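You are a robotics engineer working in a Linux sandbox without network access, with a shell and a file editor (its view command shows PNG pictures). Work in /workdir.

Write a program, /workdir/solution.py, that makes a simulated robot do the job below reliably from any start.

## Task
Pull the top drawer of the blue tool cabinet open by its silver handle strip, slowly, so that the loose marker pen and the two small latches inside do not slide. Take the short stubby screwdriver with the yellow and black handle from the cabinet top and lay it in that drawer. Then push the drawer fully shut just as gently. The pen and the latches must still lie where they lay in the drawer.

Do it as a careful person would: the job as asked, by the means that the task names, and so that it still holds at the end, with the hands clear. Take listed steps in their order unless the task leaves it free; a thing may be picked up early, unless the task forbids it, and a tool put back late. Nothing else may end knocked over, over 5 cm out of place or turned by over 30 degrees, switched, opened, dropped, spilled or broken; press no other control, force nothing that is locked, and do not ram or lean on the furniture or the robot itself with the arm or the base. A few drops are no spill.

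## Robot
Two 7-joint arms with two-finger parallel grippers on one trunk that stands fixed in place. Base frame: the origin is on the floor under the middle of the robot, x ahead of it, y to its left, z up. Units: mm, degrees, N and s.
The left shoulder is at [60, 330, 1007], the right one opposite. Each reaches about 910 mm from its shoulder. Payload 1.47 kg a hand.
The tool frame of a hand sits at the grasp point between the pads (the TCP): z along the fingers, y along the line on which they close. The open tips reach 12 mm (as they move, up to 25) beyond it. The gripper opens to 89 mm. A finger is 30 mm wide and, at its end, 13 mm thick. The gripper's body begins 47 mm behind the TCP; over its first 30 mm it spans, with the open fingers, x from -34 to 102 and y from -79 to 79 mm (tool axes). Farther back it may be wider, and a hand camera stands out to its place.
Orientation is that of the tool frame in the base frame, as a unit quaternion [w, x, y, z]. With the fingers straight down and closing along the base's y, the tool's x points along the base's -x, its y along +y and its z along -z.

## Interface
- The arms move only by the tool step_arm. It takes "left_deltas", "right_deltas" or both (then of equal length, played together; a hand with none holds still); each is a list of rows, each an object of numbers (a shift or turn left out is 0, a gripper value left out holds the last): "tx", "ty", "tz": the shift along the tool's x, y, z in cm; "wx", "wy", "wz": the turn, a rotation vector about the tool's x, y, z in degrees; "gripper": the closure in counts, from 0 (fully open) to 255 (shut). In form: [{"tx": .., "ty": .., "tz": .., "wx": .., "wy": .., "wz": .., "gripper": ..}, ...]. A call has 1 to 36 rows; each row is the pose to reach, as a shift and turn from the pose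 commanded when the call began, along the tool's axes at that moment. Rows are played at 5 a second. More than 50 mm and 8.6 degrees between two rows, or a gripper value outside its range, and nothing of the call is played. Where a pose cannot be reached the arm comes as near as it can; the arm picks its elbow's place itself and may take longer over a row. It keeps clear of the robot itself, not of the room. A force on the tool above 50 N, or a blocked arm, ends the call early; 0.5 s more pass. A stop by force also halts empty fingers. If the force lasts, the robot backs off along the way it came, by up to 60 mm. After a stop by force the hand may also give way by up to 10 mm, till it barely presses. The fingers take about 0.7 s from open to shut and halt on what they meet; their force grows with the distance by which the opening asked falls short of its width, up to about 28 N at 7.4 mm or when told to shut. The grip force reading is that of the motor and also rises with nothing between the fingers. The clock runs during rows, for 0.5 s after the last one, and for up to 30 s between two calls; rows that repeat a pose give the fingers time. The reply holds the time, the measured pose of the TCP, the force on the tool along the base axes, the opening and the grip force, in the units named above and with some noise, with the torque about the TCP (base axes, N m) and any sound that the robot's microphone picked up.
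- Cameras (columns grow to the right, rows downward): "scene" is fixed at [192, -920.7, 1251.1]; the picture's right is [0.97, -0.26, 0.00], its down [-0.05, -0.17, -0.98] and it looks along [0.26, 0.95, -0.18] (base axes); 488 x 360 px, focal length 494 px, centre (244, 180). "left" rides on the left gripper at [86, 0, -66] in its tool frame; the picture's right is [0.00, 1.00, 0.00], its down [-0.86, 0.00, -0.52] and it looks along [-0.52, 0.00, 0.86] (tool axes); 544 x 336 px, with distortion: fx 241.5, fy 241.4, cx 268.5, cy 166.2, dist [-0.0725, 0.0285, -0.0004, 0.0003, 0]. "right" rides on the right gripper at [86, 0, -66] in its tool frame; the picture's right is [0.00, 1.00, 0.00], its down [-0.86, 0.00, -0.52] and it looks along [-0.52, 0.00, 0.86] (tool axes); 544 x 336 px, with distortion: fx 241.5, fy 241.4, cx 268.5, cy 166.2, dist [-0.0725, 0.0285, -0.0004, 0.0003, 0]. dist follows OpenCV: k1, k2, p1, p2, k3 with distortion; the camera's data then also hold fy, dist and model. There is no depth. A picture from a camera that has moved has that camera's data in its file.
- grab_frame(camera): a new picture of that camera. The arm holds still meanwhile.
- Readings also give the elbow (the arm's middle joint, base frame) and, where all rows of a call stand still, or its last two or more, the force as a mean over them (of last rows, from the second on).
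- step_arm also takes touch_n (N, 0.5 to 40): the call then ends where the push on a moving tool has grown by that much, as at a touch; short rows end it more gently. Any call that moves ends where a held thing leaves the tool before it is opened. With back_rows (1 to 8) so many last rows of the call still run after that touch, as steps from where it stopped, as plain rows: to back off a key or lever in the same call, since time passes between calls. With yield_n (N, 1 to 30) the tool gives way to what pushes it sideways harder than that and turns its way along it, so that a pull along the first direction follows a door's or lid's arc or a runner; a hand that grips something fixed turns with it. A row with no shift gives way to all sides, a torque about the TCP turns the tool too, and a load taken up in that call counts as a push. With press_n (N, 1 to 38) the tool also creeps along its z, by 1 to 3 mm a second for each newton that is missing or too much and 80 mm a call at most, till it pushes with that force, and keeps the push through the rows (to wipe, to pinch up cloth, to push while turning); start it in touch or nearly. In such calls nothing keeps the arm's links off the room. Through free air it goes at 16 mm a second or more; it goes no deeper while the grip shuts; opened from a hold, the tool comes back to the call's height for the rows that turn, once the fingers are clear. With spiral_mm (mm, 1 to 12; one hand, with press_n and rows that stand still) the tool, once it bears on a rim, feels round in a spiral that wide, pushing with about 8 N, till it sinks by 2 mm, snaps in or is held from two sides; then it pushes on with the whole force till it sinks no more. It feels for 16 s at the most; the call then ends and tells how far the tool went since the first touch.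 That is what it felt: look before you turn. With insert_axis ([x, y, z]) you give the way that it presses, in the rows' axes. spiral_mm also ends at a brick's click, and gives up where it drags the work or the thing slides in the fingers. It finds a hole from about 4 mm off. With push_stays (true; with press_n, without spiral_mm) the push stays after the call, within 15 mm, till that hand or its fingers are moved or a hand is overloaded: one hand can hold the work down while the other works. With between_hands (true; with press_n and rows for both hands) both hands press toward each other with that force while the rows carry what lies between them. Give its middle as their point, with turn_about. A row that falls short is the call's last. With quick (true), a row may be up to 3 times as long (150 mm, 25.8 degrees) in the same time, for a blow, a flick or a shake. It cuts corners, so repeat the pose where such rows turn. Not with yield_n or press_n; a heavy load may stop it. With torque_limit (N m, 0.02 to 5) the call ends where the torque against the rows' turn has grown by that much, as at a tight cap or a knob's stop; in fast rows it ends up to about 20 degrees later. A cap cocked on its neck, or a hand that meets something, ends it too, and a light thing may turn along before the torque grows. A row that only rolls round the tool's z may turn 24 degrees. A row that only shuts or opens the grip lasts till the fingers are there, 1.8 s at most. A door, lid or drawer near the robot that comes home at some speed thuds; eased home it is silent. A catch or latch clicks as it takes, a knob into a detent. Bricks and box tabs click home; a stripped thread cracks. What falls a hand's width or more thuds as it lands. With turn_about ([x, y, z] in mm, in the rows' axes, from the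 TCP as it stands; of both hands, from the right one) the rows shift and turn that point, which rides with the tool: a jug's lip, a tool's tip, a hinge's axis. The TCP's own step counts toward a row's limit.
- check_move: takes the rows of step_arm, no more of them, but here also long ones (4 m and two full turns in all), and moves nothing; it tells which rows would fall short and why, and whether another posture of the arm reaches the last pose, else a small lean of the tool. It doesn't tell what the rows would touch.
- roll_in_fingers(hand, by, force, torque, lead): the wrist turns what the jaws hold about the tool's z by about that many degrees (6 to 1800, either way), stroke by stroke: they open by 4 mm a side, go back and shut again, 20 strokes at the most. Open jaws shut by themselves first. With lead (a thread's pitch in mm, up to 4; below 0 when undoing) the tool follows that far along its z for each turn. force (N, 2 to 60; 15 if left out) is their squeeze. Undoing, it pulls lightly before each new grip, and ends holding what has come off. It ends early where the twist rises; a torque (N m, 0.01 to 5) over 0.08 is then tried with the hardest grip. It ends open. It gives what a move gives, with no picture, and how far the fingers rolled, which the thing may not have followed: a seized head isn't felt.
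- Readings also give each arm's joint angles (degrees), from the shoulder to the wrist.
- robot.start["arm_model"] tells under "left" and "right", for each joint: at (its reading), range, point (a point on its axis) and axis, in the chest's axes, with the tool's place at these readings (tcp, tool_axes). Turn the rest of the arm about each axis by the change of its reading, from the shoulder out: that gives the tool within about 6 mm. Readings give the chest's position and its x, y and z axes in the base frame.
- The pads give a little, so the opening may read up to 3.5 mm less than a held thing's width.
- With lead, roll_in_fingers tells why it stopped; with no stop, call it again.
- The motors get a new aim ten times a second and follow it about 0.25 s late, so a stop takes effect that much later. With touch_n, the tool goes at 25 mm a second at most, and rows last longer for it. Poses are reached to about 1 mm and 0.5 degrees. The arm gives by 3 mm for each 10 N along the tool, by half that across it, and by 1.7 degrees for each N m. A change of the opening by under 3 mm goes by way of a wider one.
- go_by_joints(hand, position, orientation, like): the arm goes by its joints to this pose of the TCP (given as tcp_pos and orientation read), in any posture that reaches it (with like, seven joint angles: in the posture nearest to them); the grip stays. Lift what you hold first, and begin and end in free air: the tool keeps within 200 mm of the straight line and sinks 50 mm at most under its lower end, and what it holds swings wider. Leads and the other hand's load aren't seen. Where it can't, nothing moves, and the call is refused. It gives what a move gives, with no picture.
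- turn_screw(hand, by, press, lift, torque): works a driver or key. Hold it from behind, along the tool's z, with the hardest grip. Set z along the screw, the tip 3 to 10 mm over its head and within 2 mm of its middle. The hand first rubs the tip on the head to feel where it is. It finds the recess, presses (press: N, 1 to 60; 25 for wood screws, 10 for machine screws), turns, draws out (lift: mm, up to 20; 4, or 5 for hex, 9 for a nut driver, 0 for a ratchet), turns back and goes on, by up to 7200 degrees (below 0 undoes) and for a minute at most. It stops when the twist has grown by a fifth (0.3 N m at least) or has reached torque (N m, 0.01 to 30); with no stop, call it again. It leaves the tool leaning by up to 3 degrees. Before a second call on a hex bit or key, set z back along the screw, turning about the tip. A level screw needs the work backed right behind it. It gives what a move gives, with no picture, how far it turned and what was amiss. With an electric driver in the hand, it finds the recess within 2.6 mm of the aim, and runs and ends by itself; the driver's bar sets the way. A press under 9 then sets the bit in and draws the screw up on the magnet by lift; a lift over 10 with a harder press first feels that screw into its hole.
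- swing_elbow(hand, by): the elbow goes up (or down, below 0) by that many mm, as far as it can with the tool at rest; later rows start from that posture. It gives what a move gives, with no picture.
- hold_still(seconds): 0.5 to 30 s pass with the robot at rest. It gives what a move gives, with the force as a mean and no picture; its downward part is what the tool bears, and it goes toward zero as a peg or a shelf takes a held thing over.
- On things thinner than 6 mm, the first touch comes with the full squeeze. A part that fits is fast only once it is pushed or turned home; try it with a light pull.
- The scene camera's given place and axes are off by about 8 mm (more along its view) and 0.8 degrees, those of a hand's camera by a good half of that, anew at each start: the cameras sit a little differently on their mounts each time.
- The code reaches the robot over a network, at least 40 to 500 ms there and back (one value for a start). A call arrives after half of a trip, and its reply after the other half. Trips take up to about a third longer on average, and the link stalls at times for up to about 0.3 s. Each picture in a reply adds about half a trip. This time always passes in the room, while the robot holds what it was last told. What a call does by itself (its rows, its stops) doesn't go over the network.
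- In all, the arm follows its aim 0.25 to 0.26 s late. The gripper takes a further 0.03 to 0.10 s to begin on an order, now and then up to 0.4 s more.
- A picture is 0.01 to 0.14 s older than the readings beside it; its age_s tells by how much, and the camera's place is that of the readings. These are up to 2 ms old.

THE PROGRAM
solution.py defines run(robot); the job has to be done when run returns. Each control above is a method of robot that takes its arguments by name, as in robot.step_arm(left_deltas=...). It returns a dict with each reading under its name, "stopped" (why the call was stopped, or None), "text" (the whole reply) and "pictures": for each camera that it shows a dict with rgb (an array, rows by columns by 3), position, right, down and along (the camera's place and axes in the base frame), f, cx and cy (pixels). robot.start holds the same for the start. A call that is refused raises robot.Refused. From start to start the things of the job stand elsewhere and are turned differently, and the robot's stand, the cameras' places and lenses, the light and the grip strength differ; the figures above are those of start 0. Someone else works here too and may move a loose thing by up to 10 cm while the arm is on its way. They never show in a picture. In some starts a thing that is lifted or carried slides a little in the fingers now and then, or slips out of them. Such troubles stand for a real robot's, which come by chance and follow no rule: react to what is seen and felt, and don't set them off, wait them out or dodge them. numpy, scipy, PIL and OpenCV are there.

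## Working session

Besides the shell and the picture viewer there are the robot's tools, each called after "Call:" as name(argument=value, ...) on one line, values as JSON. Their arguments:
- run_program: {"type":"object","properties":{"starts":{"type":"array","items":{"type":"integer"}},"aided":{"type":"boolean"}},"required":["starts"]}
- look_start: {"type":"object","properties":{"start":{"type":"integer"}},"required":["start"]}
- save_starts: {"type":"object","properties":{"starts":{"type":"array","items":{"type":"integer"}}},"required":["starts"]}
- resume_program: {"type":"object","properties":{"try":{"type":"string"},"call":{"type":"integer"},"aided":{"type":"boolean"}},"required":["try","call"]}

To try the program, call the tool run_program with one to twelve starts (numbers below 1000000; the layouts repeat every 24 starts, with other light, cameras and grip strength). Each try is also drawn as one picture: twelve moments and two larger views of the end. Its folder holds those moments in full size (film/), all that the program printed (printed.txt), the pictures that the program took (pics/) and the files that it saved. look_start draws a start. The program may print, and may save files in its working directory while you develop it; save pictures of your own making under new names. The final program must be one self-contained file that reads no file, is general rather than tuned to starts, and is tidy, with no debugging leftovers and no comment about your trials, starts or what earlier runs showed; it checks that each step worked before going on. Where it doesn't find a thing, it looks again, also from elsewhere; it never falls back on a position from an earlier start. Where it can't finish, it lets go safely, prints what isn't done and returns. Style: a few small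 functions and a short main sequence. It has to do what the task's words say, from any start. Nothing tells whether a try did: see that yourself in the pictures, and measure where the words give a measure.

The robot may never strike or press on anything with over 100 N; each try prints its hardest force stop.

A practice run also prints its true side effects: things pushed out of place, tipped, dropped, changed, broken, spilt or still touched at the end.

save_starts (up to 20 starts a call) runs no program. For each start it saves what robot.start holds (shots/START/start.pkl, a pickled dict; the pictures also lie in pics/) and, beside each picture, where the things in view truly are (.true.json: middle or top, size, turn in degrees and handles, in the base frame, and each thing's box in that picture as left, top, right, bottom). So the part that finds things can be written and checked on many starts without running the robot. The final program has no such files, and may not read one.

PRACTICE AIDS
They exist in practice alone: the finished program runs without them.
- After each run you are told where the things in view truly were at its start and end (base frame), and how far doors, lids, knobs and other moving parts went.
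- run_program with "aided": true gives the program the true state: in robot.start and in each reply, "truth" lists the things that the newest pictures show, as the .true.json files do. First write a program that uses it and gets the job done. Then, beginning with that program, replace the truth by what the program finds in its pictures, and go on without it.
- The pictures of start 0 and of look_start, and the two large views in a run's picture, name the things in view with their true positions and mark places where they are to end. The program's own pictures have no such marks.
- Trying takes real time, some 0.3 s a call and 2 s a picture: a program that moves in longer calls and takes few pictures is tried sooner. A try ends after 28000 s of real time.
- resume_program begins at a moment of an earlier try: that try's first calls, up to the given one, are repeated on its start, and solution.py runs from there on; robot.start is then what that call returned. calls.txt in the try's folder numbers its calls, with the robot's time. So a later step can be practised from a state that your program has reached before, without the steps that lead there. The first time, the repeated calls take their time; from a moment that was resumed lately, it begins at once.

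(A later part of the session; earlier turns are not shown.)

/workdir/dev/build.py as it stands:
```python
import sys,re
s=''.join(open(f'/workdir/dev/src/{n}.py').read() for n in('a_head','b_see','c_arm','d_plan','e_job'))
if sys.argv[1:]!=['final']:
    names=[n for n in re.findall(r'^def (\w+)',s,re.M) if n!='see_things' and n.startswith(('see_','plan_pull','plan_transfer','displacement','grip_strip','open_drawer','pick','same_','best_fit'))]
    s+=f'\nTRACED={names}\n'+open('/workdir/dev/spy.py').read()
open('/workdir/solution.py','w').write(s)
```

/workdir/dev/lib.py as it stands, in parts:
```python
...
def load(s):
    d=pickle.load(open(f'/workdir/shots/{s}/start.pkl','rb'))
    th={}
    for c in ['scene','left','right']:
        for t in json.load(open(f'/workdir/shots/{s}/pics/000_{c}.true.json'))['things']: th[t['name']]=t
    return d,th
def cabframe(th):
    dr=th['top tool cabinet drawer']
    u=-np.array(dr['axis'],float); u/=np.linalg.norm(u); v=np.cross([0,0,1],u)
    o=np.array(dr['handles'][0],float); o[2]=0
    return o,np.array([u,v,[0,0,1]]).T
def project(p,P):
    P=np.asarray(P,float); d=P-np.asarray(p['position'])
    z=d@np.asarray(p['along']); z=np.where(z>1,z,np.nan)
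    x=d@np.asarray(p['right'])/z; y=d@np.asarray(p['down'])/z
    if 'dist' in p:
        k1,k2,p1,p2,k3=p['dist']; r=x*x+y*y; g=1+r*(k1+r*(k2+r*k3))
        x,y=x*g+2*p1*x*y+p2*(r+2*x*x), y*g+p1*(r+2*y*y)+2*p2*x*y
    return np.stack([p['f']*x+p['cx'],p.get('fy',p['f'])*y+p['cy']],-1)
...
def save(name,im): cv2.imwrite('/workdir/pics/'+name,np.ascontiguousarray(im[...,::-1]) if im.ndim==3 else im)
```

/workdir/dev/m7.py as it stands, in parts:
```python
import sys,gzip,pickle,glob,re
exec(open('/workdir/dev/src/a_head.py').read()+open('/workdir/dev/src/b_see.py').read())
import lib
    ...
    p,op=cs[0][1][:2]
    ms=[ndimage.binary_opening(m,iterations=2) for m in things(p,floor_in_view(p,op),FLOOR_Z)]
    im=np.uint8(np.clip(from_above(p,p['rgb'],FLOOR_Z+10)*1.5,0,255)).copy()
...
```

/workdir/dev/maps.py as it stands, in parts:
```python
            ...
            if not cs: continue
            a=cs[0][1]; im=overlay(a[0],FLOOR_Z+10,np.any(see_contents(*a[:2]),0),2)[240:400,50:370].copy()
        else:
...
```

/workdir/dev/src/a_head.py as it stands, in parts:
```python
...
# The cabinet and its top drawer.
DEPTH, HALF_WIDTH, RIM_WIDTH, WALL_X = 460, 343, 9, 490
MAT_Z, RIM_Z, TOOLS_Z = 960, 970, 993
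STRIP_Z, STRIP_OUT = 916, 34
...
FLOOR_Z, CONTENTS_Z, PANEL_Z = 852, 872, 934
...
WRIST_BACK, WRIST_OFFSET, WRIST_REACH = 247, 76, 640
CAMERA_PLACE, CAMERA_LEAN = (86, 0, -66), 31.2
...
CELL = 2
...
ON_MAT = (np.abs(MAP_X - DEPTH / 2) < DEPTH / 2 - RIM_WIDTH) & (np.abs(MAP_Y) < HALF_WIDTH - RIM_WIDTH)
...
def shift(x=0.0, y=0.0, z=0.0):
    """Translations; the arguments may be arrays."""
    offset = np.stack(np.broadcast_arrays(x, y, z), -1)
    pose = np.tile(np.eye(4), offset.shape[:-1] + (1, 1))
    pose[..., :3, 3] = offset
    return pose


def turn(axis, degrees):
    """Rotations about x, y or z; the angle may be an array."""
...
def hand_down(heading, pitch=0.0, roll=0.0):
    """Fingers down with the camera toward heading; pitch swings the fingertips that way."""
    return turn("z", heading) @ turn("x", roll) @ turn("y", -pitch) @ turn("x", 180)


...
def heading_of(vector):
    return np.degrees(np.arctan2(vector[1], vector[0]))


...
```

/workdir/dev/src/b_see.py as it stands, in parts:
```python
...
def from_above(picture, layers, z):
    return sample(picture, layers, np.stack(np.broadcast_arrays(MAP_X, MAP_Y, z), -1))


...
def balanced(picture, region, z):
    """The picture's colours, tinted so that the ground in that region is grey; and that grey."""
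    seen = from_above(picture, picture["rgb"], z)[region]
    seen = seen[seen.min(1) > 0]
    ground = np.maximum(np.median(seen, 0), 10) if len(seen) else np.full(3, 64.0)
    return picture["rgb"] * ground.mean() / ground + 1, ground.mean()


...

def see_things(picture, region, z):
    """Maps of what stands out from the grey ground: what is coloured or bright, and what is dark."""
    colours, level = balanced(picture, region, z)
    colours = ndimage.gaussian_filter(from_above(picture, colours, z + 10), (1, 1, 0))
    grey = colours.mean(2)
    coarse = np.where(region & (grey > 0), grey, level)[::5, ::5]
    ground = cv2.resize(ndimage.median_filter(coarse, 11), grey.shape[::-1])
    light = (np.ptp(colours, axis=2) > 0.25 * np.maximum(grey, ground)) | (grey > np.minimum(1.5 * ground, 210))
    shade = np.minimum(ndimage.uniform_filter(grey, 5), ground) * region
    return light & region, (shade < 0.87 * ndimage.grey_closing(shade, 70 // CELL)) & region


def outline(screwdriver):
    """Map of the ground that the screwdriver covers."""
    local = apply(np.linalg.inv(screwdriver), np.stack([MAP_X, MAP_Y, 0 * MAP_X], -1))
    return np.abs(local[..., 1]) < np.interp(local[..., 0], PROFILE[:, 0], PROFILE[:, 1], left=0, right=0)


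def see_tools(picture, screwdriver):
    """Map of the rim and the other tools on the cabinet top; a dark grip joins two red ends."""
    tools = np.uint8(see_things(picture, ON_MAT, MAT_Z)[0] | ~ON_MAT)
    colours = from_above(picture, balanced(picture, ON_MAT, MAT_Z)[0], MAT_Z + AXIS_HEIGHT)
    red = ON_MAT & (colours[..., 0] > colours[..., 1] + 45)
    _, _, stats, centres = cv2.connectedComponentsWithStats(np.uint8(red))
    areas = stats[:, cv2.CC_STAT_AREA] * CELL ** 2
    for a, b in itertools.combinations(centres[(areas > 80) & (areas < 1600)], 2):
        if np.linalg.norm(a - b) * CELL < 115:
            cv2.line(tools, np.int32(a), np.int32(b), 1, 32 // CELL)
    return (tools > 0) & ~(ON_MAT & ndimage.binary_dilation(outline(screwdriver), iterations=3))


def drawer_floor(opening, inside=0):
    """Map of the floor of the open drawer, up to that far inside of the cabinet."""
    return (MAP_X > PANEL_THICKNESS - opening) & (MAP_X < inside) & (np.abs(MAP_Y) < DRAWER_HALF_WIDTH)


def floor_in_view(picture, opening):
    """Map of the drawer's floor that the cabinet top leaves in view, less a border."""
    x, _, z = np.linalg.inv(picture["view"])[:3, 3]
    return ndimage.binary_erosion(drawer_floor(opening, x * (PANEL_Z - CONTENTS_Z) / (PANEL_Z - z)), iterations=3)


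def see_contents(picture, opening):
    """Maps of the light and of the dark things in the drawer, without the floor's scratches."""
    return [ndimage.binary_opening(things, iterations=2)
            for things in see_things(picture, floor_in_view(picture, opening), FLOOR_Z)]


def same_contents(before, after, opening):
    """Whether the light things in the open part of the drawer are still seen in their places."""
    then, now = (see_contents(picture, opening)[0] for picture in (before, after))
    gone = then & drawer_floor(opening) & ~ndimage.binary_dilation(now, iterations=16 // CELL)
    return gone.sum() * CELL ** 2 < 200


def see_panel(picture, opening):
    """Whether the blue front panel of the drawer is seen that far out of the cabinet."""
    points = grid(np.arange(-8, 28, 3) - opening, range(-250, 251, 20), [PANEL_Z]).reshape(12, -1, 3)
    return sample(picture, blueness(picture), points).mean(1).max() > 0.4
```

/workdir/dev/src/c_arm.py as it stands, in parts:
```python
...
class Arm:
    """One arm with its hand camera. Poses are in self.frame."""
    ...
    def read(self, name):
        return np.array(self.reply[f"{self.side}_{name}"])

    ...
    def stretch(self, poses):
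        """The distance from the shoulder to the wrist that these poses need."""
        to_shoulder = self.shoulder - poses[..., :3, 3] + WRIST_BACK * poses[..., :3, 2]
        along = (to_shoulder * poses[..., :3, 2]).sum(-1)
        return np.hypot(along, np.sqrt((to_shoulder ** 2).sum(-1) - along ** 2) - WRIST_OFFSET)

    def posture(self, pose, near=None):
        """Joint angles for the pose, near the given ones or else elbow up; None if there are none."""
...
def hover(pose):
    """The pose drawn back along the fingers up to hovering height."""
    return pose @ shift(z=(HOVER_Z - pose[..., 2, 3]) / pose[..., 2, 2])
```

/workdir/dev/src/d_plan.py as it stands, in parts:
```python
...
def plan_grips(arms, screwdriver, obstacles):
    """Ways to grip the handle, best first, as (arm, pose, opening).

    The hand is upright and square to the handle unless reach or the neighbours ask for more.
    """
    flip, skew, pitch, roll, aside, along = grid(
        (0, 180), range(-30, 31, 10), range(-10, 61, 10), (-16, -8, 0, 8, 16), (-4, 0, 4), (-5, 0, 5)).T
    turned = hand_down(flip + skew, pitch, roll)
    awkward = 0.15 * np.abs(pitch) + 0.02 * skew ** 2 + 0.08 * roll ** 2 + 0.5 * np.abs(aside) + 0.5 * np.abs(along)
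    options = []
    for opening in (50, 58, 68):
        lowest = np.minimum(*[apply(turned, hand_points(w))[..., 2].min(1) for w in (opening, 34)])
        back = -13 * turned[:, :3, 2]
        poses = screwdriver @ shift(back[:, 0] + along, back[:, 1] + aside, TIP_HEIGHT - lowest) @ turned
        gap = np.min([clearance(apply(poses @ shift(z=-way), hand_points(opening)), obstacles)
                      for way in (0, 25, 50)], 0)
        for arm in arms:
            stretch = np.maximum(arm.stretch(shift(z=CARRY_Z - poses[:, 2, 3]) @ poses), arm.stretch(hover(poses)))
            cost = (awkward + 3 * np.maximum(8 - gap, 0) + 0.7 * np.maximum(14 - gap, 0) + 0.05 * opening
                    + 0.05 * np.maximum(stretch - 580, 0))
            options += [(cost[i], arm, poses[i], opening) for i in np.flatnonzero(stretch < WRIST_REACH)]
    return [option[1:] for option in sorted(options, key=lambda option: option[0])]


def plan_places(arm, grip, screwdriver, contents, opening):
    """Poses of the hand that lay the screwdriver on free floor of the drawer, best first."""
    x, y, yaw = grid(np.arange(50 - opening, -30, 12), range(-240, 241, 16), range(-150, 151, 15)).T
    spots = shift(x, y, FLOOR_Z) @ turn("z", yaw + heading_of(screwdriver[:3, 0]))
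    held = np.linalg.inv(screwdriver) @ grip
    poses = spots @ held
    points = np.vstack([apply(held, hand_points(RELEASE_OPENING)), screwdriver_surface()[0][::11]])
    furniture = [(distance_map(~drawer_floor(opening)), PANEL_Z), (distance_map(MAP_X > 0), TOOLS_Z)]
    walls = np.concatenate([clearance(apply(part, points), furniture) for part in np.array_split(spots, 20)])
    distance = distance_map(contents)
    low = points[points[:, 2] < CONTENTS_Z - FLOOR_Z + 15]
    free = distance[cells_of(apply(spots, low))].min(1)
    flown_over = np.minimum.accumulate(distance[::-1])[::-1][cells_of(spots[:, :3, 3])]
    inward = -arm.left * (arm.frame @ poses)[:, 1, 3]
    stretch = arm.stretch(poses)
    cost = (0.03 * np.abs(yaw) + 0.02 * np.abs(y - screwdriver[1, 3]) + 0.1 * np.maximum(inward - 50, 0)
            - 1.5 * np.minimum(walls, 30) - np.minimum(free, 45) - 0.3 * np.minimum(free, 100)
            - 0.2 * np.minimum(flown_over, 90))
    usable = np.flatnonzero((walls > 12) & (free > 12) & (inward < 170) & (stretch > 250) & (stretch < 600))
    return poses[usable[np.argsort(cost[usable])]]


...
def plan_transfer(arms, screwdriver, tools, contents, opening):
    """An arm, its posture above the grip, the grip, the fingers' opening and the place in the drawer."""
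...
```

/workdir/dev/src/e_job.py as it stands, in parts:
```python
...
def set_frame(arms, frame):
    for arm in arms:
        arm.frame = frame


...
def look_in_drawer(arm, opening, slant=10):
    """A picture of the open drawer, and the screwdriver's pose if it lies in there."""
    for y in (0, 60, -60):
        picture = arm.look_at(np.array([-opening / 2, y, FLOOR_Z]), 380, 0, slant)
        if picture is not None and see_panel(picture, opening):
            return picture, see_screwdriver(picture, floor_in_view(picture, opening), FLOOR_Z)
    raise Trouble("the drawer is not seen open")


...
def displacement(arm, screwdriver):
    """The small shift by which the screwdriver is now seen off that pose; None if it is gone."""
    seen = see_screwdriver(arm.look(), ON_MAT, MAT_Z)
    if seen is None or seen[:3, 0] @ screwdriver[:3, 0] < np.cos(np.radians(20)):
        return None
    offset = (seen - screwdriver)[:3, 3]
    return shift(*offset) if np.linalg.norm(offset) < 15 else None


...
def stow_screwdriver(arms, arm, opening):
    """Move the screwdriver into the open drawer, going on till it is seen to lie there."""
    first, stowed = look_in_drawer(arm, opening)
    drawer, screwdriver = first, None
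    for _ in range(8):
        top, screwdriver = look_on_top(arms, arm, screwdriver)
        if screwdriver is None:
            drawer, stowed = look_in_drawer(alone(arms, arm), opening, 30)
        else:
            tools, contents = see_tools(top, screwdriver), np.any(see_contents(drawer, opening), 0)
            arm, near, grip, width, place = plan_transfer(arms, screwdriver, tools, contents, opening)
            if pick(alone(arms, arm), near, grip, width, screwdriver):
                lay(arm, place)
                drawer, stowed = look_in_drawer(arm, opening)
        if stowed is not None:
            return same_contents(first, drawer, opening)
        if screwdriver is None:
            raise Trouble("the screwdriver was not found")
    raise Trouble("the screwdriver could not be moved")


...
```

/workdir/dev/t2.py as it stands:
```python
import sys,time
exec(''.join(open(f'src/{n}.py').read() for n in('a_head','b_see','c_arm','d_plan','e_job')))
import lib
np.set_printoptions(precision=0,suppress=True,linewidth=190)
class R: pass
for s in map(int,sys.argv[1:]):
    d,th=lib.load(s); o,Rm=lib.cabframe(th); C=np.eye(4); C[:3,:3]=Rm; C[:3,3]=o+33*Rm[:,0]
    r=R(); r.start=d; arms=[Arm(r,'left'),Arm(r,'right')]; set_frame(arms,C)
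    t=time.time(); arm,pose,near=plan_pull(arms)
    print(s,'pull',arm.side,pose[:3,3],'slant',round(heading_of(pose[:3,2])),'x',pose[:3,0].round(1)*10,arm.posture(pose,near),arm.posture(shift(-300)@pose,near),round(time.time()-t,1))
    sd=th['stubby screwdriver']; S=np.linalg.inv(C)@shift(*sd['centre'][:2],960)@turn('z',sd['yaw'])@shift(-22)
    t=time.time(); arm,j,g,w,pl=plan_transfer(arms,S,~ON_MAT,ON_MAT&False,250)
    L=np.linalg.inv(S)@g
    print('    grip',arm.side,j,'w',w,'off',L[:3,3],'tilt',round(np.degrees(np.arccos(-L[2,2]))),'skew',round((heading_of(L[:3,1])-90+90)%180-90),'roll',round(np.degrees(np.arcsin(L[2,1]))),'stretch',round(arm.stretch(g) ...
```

View /workdir/pics/maps_d.png

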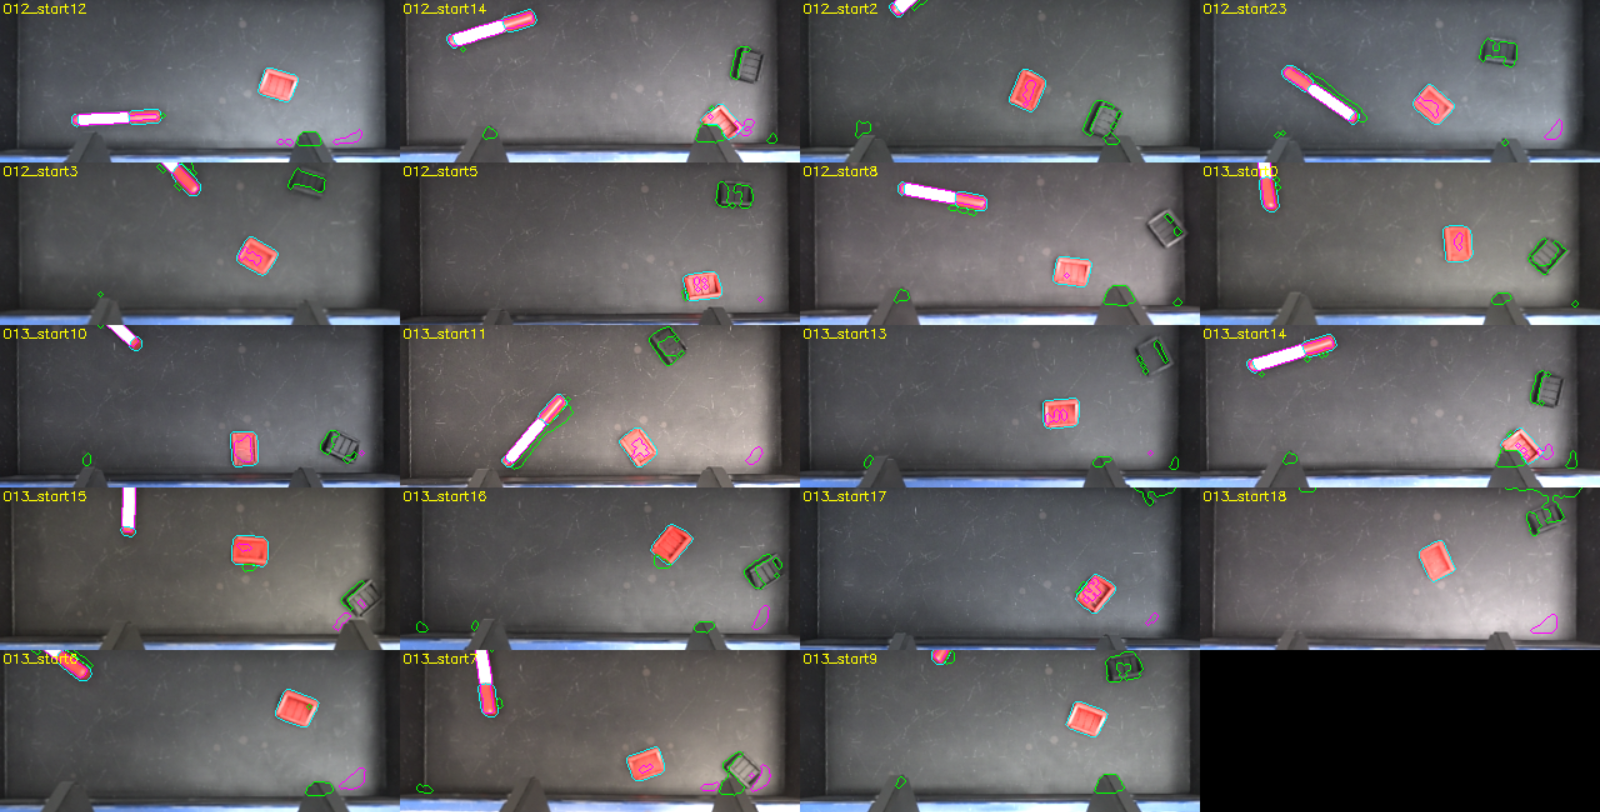

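```bash
cd /workdir/dev; sed -i 's/ms=\[ndimage.binary_opening(m,iterations=2) for m in things(p,floor_in_view(p,op),FLOOR_Z)\]/ms=[ndimage.binary_opening(m,iterations=k) for k,m in zip((2,2,1),things(p,floor_in_view(p,op),FLOOR_Z))]/' m7.py; python3 m7.py 0.8 '01[1-3]*'
```

```text
(no output)
```

View /workdir/pics/maps_d.png

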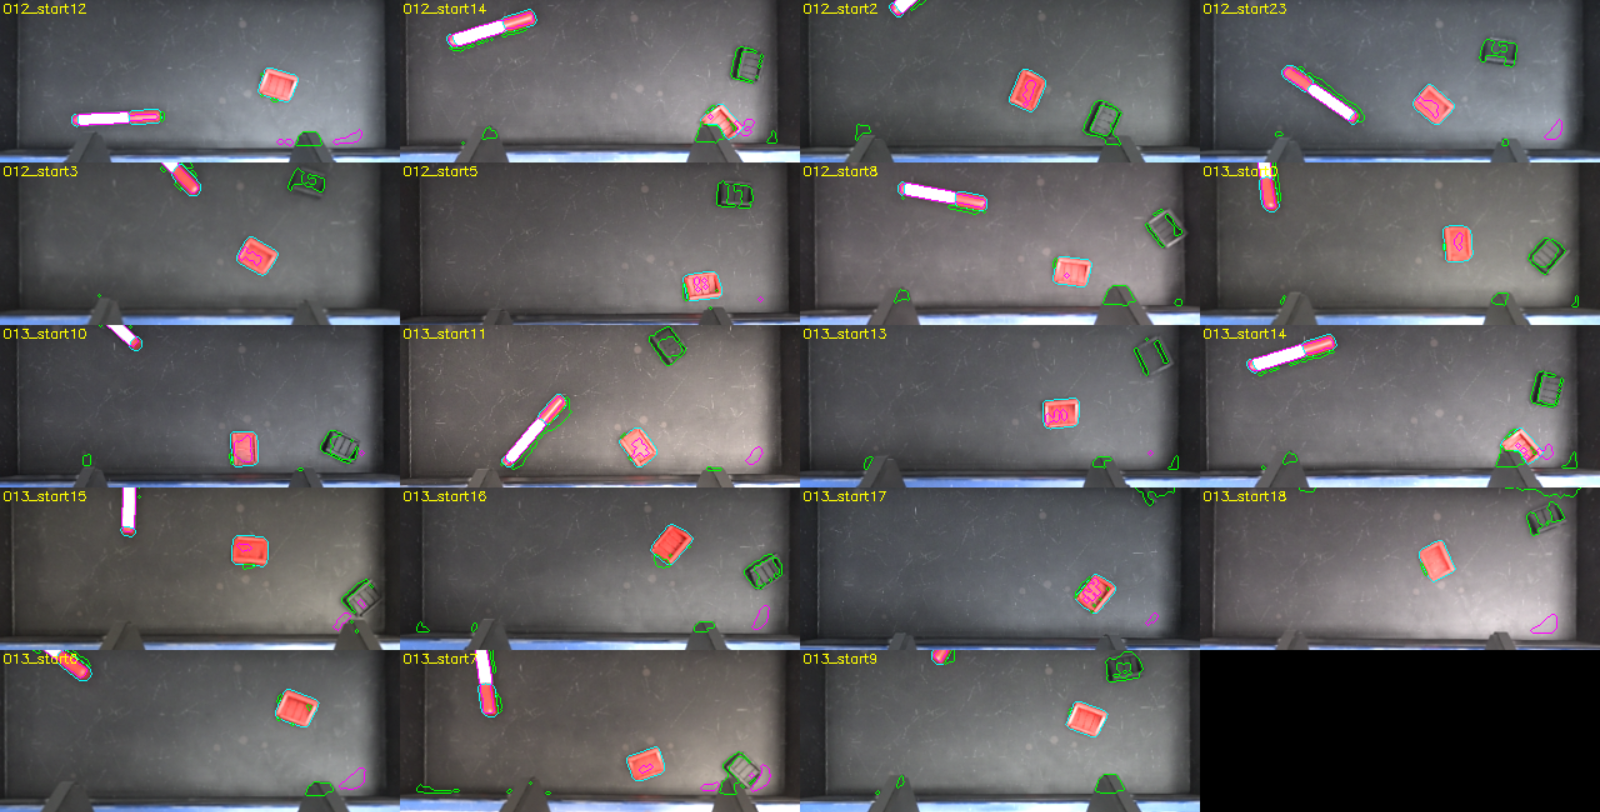

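```bash
cd /workdir/dev; python3 - <<'EOF'
p='src/b_see.py'; s=open(p).read()
a=s.index('def see_things'); b=s.index('def outline')
s=s[:a]+'''def see_things(picture, region, z):
    """Maps of what stands out from the grey ground: what is coloured, what is bright and what is dark."""
    colours, level = balanced(picture, region, z)
    colours = ndimage.gaussian_filter(from_above(picture, colours, z + 10), (0.7, 0.7, 0))
    grey = colours.mean(2)
    coarse = np.where(region & (grey > 0), grey, level)[::5, ::5]
    ground = cv2.resize(ndimage.median_filter(coarse, 11), grey.shape[::-1])
    shade = np.minimum(ndimage.grey_opening(grey, 4), 1.25 * ground) * region
    return (region & (np.ptp(colours, axis=2) > 0.25 * np.maximum(grey, ground)),
            region & (grey > np.minimum(1.5 * ground, 210)),
            region & (shade < 0.8 * ndimage.grey_closing(shade, 70 // CELL)))


'''+s[b:]
s=s.replace('''    tools = np.uint8(see_things(picture, ON_MAT, MAT_Z)[0] | ~ON_MAT)
''','''    coloured, bright, _ = see_things(picture, ON_MAT, MAT_Z)
    tools = np.uint8(coloured | bright | ~ON_MAT)
''')
a=s.index('def see_contents'); b=s.index('def see_panel')
s=s[:a]+'''def see_contents(picture, opening):
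    """Maps of the coloured things and of all things in the drawer, without the floor's scratches."""
    coloured, bright, dark = see_things(picture, floor_in_view(picture, opening), FLOOR_Z)
    coloured, bright = (ndimage.binary_opening(things, iterations=2) for things in (coloured, bright))
    return coloured, coloured | bright | ndimage.binary_opening(dark)


def same_contents(before, after, opening):
    """Whether the coloured things in the open part of the drawer are still seen in their places."""
    then, now = see_contents(before, opening)[0], see_contents(after, opening)[1]
    gone = then & drawer_floor(opening) & ~ndimage.binary_dilation(now, iterations=16 // CELL)
    return gone.sum() * CELL ** 2 < 200


'''+s[b:]
s=s.replace('.mean(1).max() > 0.4','.mean(1).max() > 0.15')
open(p,'w').write(s)
p='src/e_job.py'; s=open(p).read()
s=s.replace('np.any(see_contents(drawer, opening), 0)','see_contents(drawer, opening)[1]')
s=s.replace('np.array([-opening / 2, y, FLOOR_Z])','np.array([-0.6 * opening, y, FLOOR_Z])')
s=s.replace('np.linalg.norm(offset) < 15','np.linalg.norm(offset) < 20')
open(p,'w').write(s)
p='maps.py'; s=open(p).read()
s=s.replace('np.any(see_contents(*a[:2]),0)','see_contents(*a[:2])[1]')
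open(p,'w').write(s)
EOF
cd /workdir; for d in runs/01[1-3]*; do python3 - $d <<'EOF'
import sys,re
L=open(sys.argv[1]+'/log.txt').read().split('\n'); pl=None
for l in L:
    if 'plan_transfer' in l: pl=re.findall(r'<\[([^\]]*)\]',l)[-1].split()
    if 'set_down/line' in l: print(sys.argv[1][5:],'plan z',pl[2],'touch',re.search(r'\[([^\]]*)\]',l)[1].split()[2],'w',re.search(r' w ([\d.]+)',l)[1],'STOP' in l)
EOF
done; cd dev; python3 maps.py t '01[23]*'
```

```text
011_start1 plan z 882.1 touch 884.3 w 36.5 True
011_start4 plan z 878.1 touch 877.9 w 36.1 True
012_start12 plan z 888.9 touch 889.2 w 35.3 True
012_start2 plan z 885.8 touch 886.2 w 35.8 True
012_start23 plan z 890.3 touch 890.1 w 34.5 True
012_start3 plan z 886.4 touch 887.0 w 37.3 True
012_start5 plan z 887. touch 887.8 w 37.5 True
013_start0 plan z 890.3 touch 891.3 w 36.6 True
013_start10 plan z 885.8 touch 886.1 w 35.4 True
013_start11 plan z 882.1 touch 883.0 w 36.0 True
013_start13 plan z 886.4 touch 885.5 w 36.2 True
013_start14 plan z 885.8 touch 886.6 w 34.6 True
013_start15 plan z 884.4 touch 884.9 w 36.1 True
013_start16 plan z 882.1 touch 883.0 w 36.0 True
013_start17 plan z 882.1 touch 882.7 w 35.9 True
013_start18 plan z 886.1 touch 887.2 w 35.7 True
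013_start6 plan z 886.4 touch 885.9 w 35.8 True
013_start7 plan z 885.8 touch 886.0 w 32.6 True
013_start9 plan z 884.4 touch 886.2 w 34.6 True
```

View /workdir/pics/maps_t.png

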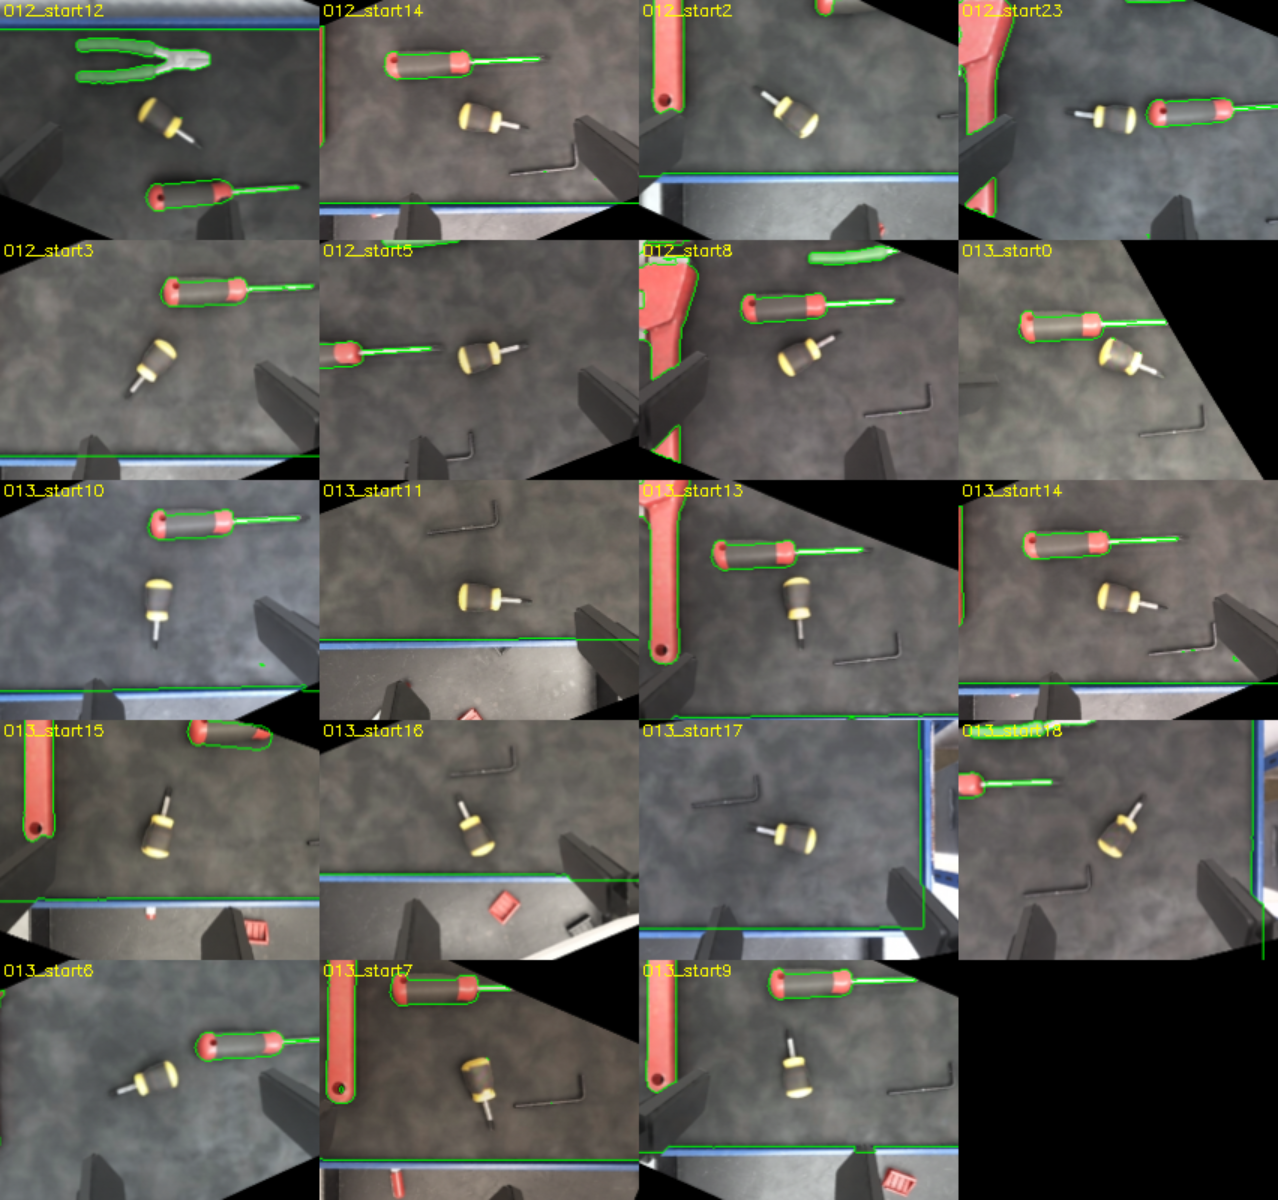

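```bash
cd /workdir/dev; nproc; cat > t7.py <<'EOF'
import sys,time,os
os.environ['OMP_NUM_THREADS']='1';os.environ['OPENBLAS_NUM_THREADS']='1'
exec(''.join(open(f'src/{n}.py').read() for n in('a_head','b_see','c_arm','d_plan','e_job')))
import lib
np.set_printoptions(precision=0,suppress=True,linewidth=190)
class R: pass
def one(a):
    s,k=a
    d,th=lib.load(s); o,Rm=lib.cabframe(th); C=np.eye(4); C[:3,:3]=Rm; C[:3,3]=o+33*Rm[:,0]
    r=R(); r.start=d; arms=[Arm(r,'left'),Arm(r,'right')]; set_frame(arms,C)
    sd=th['stubby screwdriver']; S0=np.linalg.inv(C)@shift(*sd['centre'][:2],960)@turn('z',sd['yaw'])@shift(-22)
    rng=np.random.default_rng(s*100+k); ang=(k*60+rng.uniform(-20,20))
    S=shift(*(100*np.array([np.cos(np.radians(ang)),np.sin(np.radians(ang))])))@S0@turn('z',rng.uniform(-20,20))
    if S[0,3]<35 or abs(S[1,3])>310: return None
    t=time.time()
    arm=min(arms,key=lambda one: np.linalg.norm(one.shoulder-S[:3,3])); look=None
    point=S[:3,3]; heading=heading_of(point - arm.shoulder)
    for slant in range(0,46,5):
        camera = shift(*point) @ hand_down(heading, slant) @ shift(z=-270 / np.cos(np.radians(slant)))
        pose = camera @ turn("y", CAMERA_LEAN) @ shift(*np.negative(CAMERA_PLACE))
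        if arm.stretch(pose) < WRIST_REACH - 20 and arm.posture(pose) is not None: look=slant; break
    try:
        arm,j,g,w,pl=plan_transfer(arms,S,~ON_MAT,ON_MAT&False,238)
        L=np.linalg.inv(S)@g
        res=('ok',arm.side,'tilt',round(np.degrees(np.arccos(-L[2,2]))),'skew',round((heading_of(L[:3,1])-90+90)%180-90),'roll',round(np.degrees(np.arcsin(L[2,1]))))
    except Trouble: res=('FAIL',)
    return s,(C@S)[:2,3],round(heading_of((C@S)[:3,0])),'look',look,*res,round(time.time()-t)
if __name__=='__main__':
    from multiprocessing import Pool
    with Pool(os.cpu_count()) as p:
        rs=[r for r in p.map(one,[(s,k) for s in range(24) for k in range(6)]) if r]
    print(len(rs),'cases')
    for r in rs:
        if 'FAIL' in r or r[4] is None or r[8]>=55: print(*r)
EOF
time timeout 560 python3 t7.py
```

```text
2
117 casesTraceback (most recent call last):
  File "/workdir/dev/t7.py", line 34, in <module>
    if 'FAIL' in r or r[4] is None or r[8]>=55: print(*r)
       ^^^^^^^^^^^
ValueError: The truth value of an array with more than one element is ambiguous. Use a.any() or a.all()

real	1m51.518s
user	3m4.293s
sys	0m30.774s
```

```bash
cd /workdir/dev; sed -i "s/if 'FAIL' in r or/if r[5]=='FAIL' or/" t7.py; time timeout 560 python3 t7.py
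```

```text
117 cases
5 [939. -13.] -60 look 25 FAIL 2
5 [857.  81.] -68 look 10 ok left tilt 60 skew 10 roll 0 2
5 [908. -90.] -66 look 15 FAIL 1
8 [857.  12.] -92 look 15 ok left tilt 60 skew 30 roll -8 2
8 [830.  92.] -81 look 5 ok left tilt 60 skew 10 roll 0 2
12 [943.   8.] -138 look 25 FAIL 1
12 [896.  87.] -134 look 15 ok left tilt 60 skew -30 roll 8 2
12 [822. 101.] -128 look 5 ok right tilt 60 skew -10 roll 0 2
12 [910. -72.] -137 look 15 ok right tilt 60 skew -10 roll 0 2
18 [ 912. -128.] -39 look 15 ok right tilt 60 skew 20 roll -8 2
18 [853. -39.] -56 look 10 ok left tilt 60 skew 10 roll 0 2
23 [831.  53.] 87 look 10 ok left tilt 60 skew 20 roll -8 2
real	1m39.861s
user	2m44.390s
sys	0m28.476s
```

```bash
cd /workdir/dev; cat > m8.py <<'EOF'
import lib,cv2,numpy as np
out=[]
for s in (14,0,5):
    d,th=lib.load(s); o,R=lib.cabframe(th); o=o+33*R[:,0]
    print(s,o,[ (k) for k in th if k not in('latch',)])
    row=[]
    for c in ('scene','right'):
        p=d['pictures'][c]; im=cv2.resize(p['rgb'],None,fx=1.3,fy=1.3)
        for x,y,col in ((0,-343,(0,255,0)),(0,-450,(255,255,0)),(0,-550,(255,0,255)),(460,-450,(0,255,255))):
            P=o+np.array([[x,y,z] for z in range(0,1600,20)])@R.T
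            for u in lib.project(p,P):
                if np.isfinite(u).all() and abs(u).max()<2000: cv2.circle(im,tuple(int(v*1.3) for v in u),1,col,-1)
        im=cv2.copyMakeBorder(im,0,468-im.shape[0],0,0,0); row.append(im)
    out.append(np.hstack(row))
lib.save('m8.png',np.vstack(out))
EOF
python3 m8.py
```

```text
14 [ 516. -100.    0.] ['top tool cabinet drawer', 'stubby screwdriver', 'hex key', 'flat screwdriver']
0 [612.33452378 117.33452378   0.        ] ['top tool cabinet drawer', 'stubby screwdriver']
5 [616.  50.   0.] ['top tool cabinet drawer', 'stubby screwdriver']
```

View /workdir/pics/m8.png

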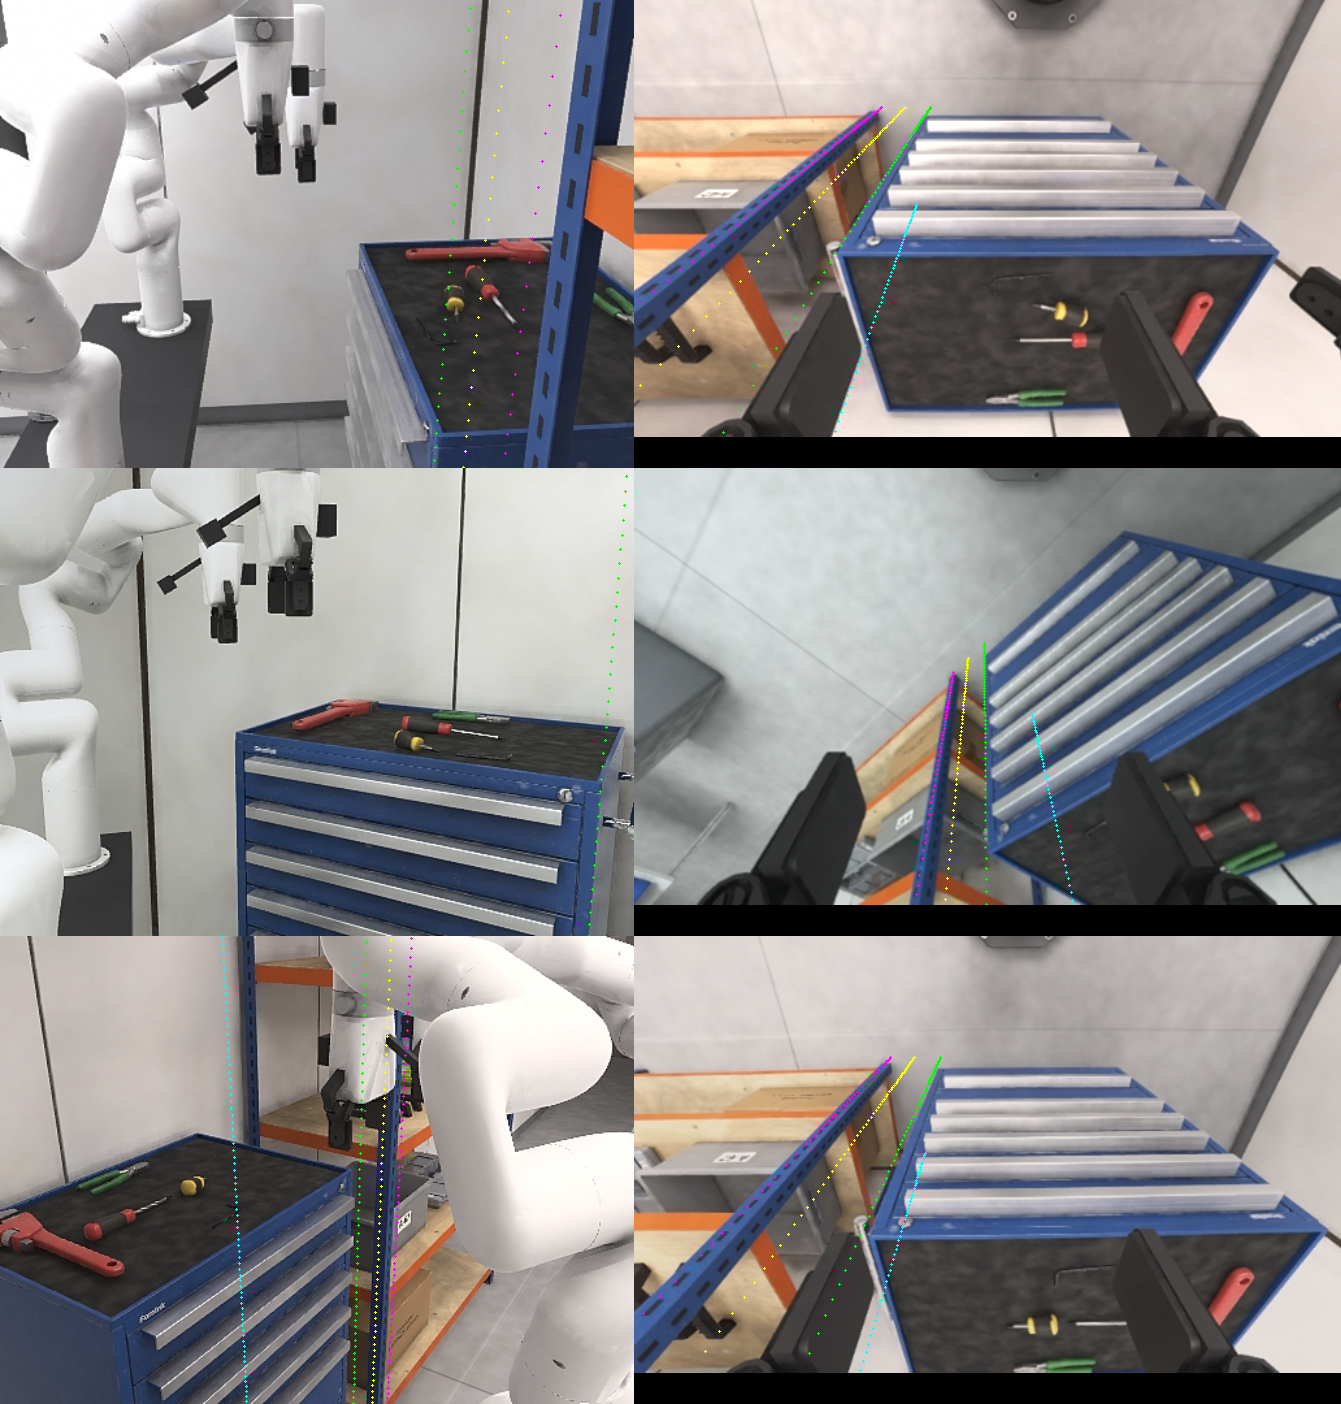

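```bash
cd /workdir/dev; python3 - <<'EOF'
p='src/d_plan.py'; s=open(p).read()
s=s.replace('''        for arm in arms:
            stretch = np.maximum(''','''        sideways = np.abs((hover(poses) @ shift(z=-WRIST_BACK))[:, 1, 3])
        for arm in arms:
            stretch = np.maximum(''')
s=s.replace('''            options += [(cost[i], arm, poses[i], opening) for i in np.flatnonzero(stretch < WRIST_REACH)]''','''            usable = np.flatnonzero((stretch < WRIST_REACH) & (sideways < SIDE_ROOM))
            options += [(cost[i], arm, poses[i], opening) for i in usable]''')
s=s.replace('cost = (0.03 * np.abs(yaw)','cost = (0.12 * np.abs(yaw)')
open(p,'w').write(s)
p='src/a_head.py'; s=open(p).read()
s=s.replace('''DEPTH, HALF_WIDTH, RIM_WIDTH, WALL_X = 460, 343, 9, 490
''','''DEPTH, HALF_WIDTH, RIM_WIDTH = 460, 343, 9
WALL_X, SIDE_ROOM = 490, 430            # the wrist's room, between the wall and the rack
''')
open(p,'w').write(s)
EOF
python3 t2.py 0 2 5 8 12 17 18 23 | grep grip; python3 build.py
```

```text
    grip left [  6.  13.  -1.  80.  17.  75. -56.] w 68 off [-4.  0. 34.] tilt 20 skew 0 roll 0 stretch 533 place [-115.    4.  886.] -103 1.8
    grip right [-12.  37.   0.  42.  20. 101. -87.] w 68 off [-4.  0. 34.] tilt 20 skew 0 roll 0 stretch 582 place [-117. -180.  886.] 79 1.5
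    grip left [   2.   17.   -2.   90.   66.   55. -100.] w 68 off [-11.  -3.  35.] tilt 60 skew 10 roll -8 stretch 626 place [-116.  -53.  887.] -108 1.4
    grip left [  5.  32.  -0.  59.  38.  75. -73.] w 68 off [-8.  0. 34.] tilt 40 skew 0 roll 0 stretch 613 place [-106.   88.  886.] -73 1.3
    grip right [  8.   6.  -2. 106.  69.  38. -87.] w 68 off [11. -2. 31.] tilt 60 skew -10 roll 0 stretch 605 place [-106.  -43.  883.] 78 1.4
    grip right [ 12.  33.   0.  46.  -0. 101. -65.] w 68 off [ 0.  0. 30.] tilt 0 skew 0 roll 0 stretch 573 place [-116. -160.  882.] 77 1.6
    grip right [ 41.  37.  -0.  56. -50.  80.  85.] w 68 off [-10.  -0.  33.] tilt 50 skew 0 roll 0 stretch 620 place [ -96. -119.  885.] -69 1.6
    grip right [  1.  35.   0.  58.  50.  82. -87.] w 68 off [-10.   0.  33.] tilt 50 skew 0 roll 0 stretch 609 place [-105.   70.  885.] 83 1.4
```

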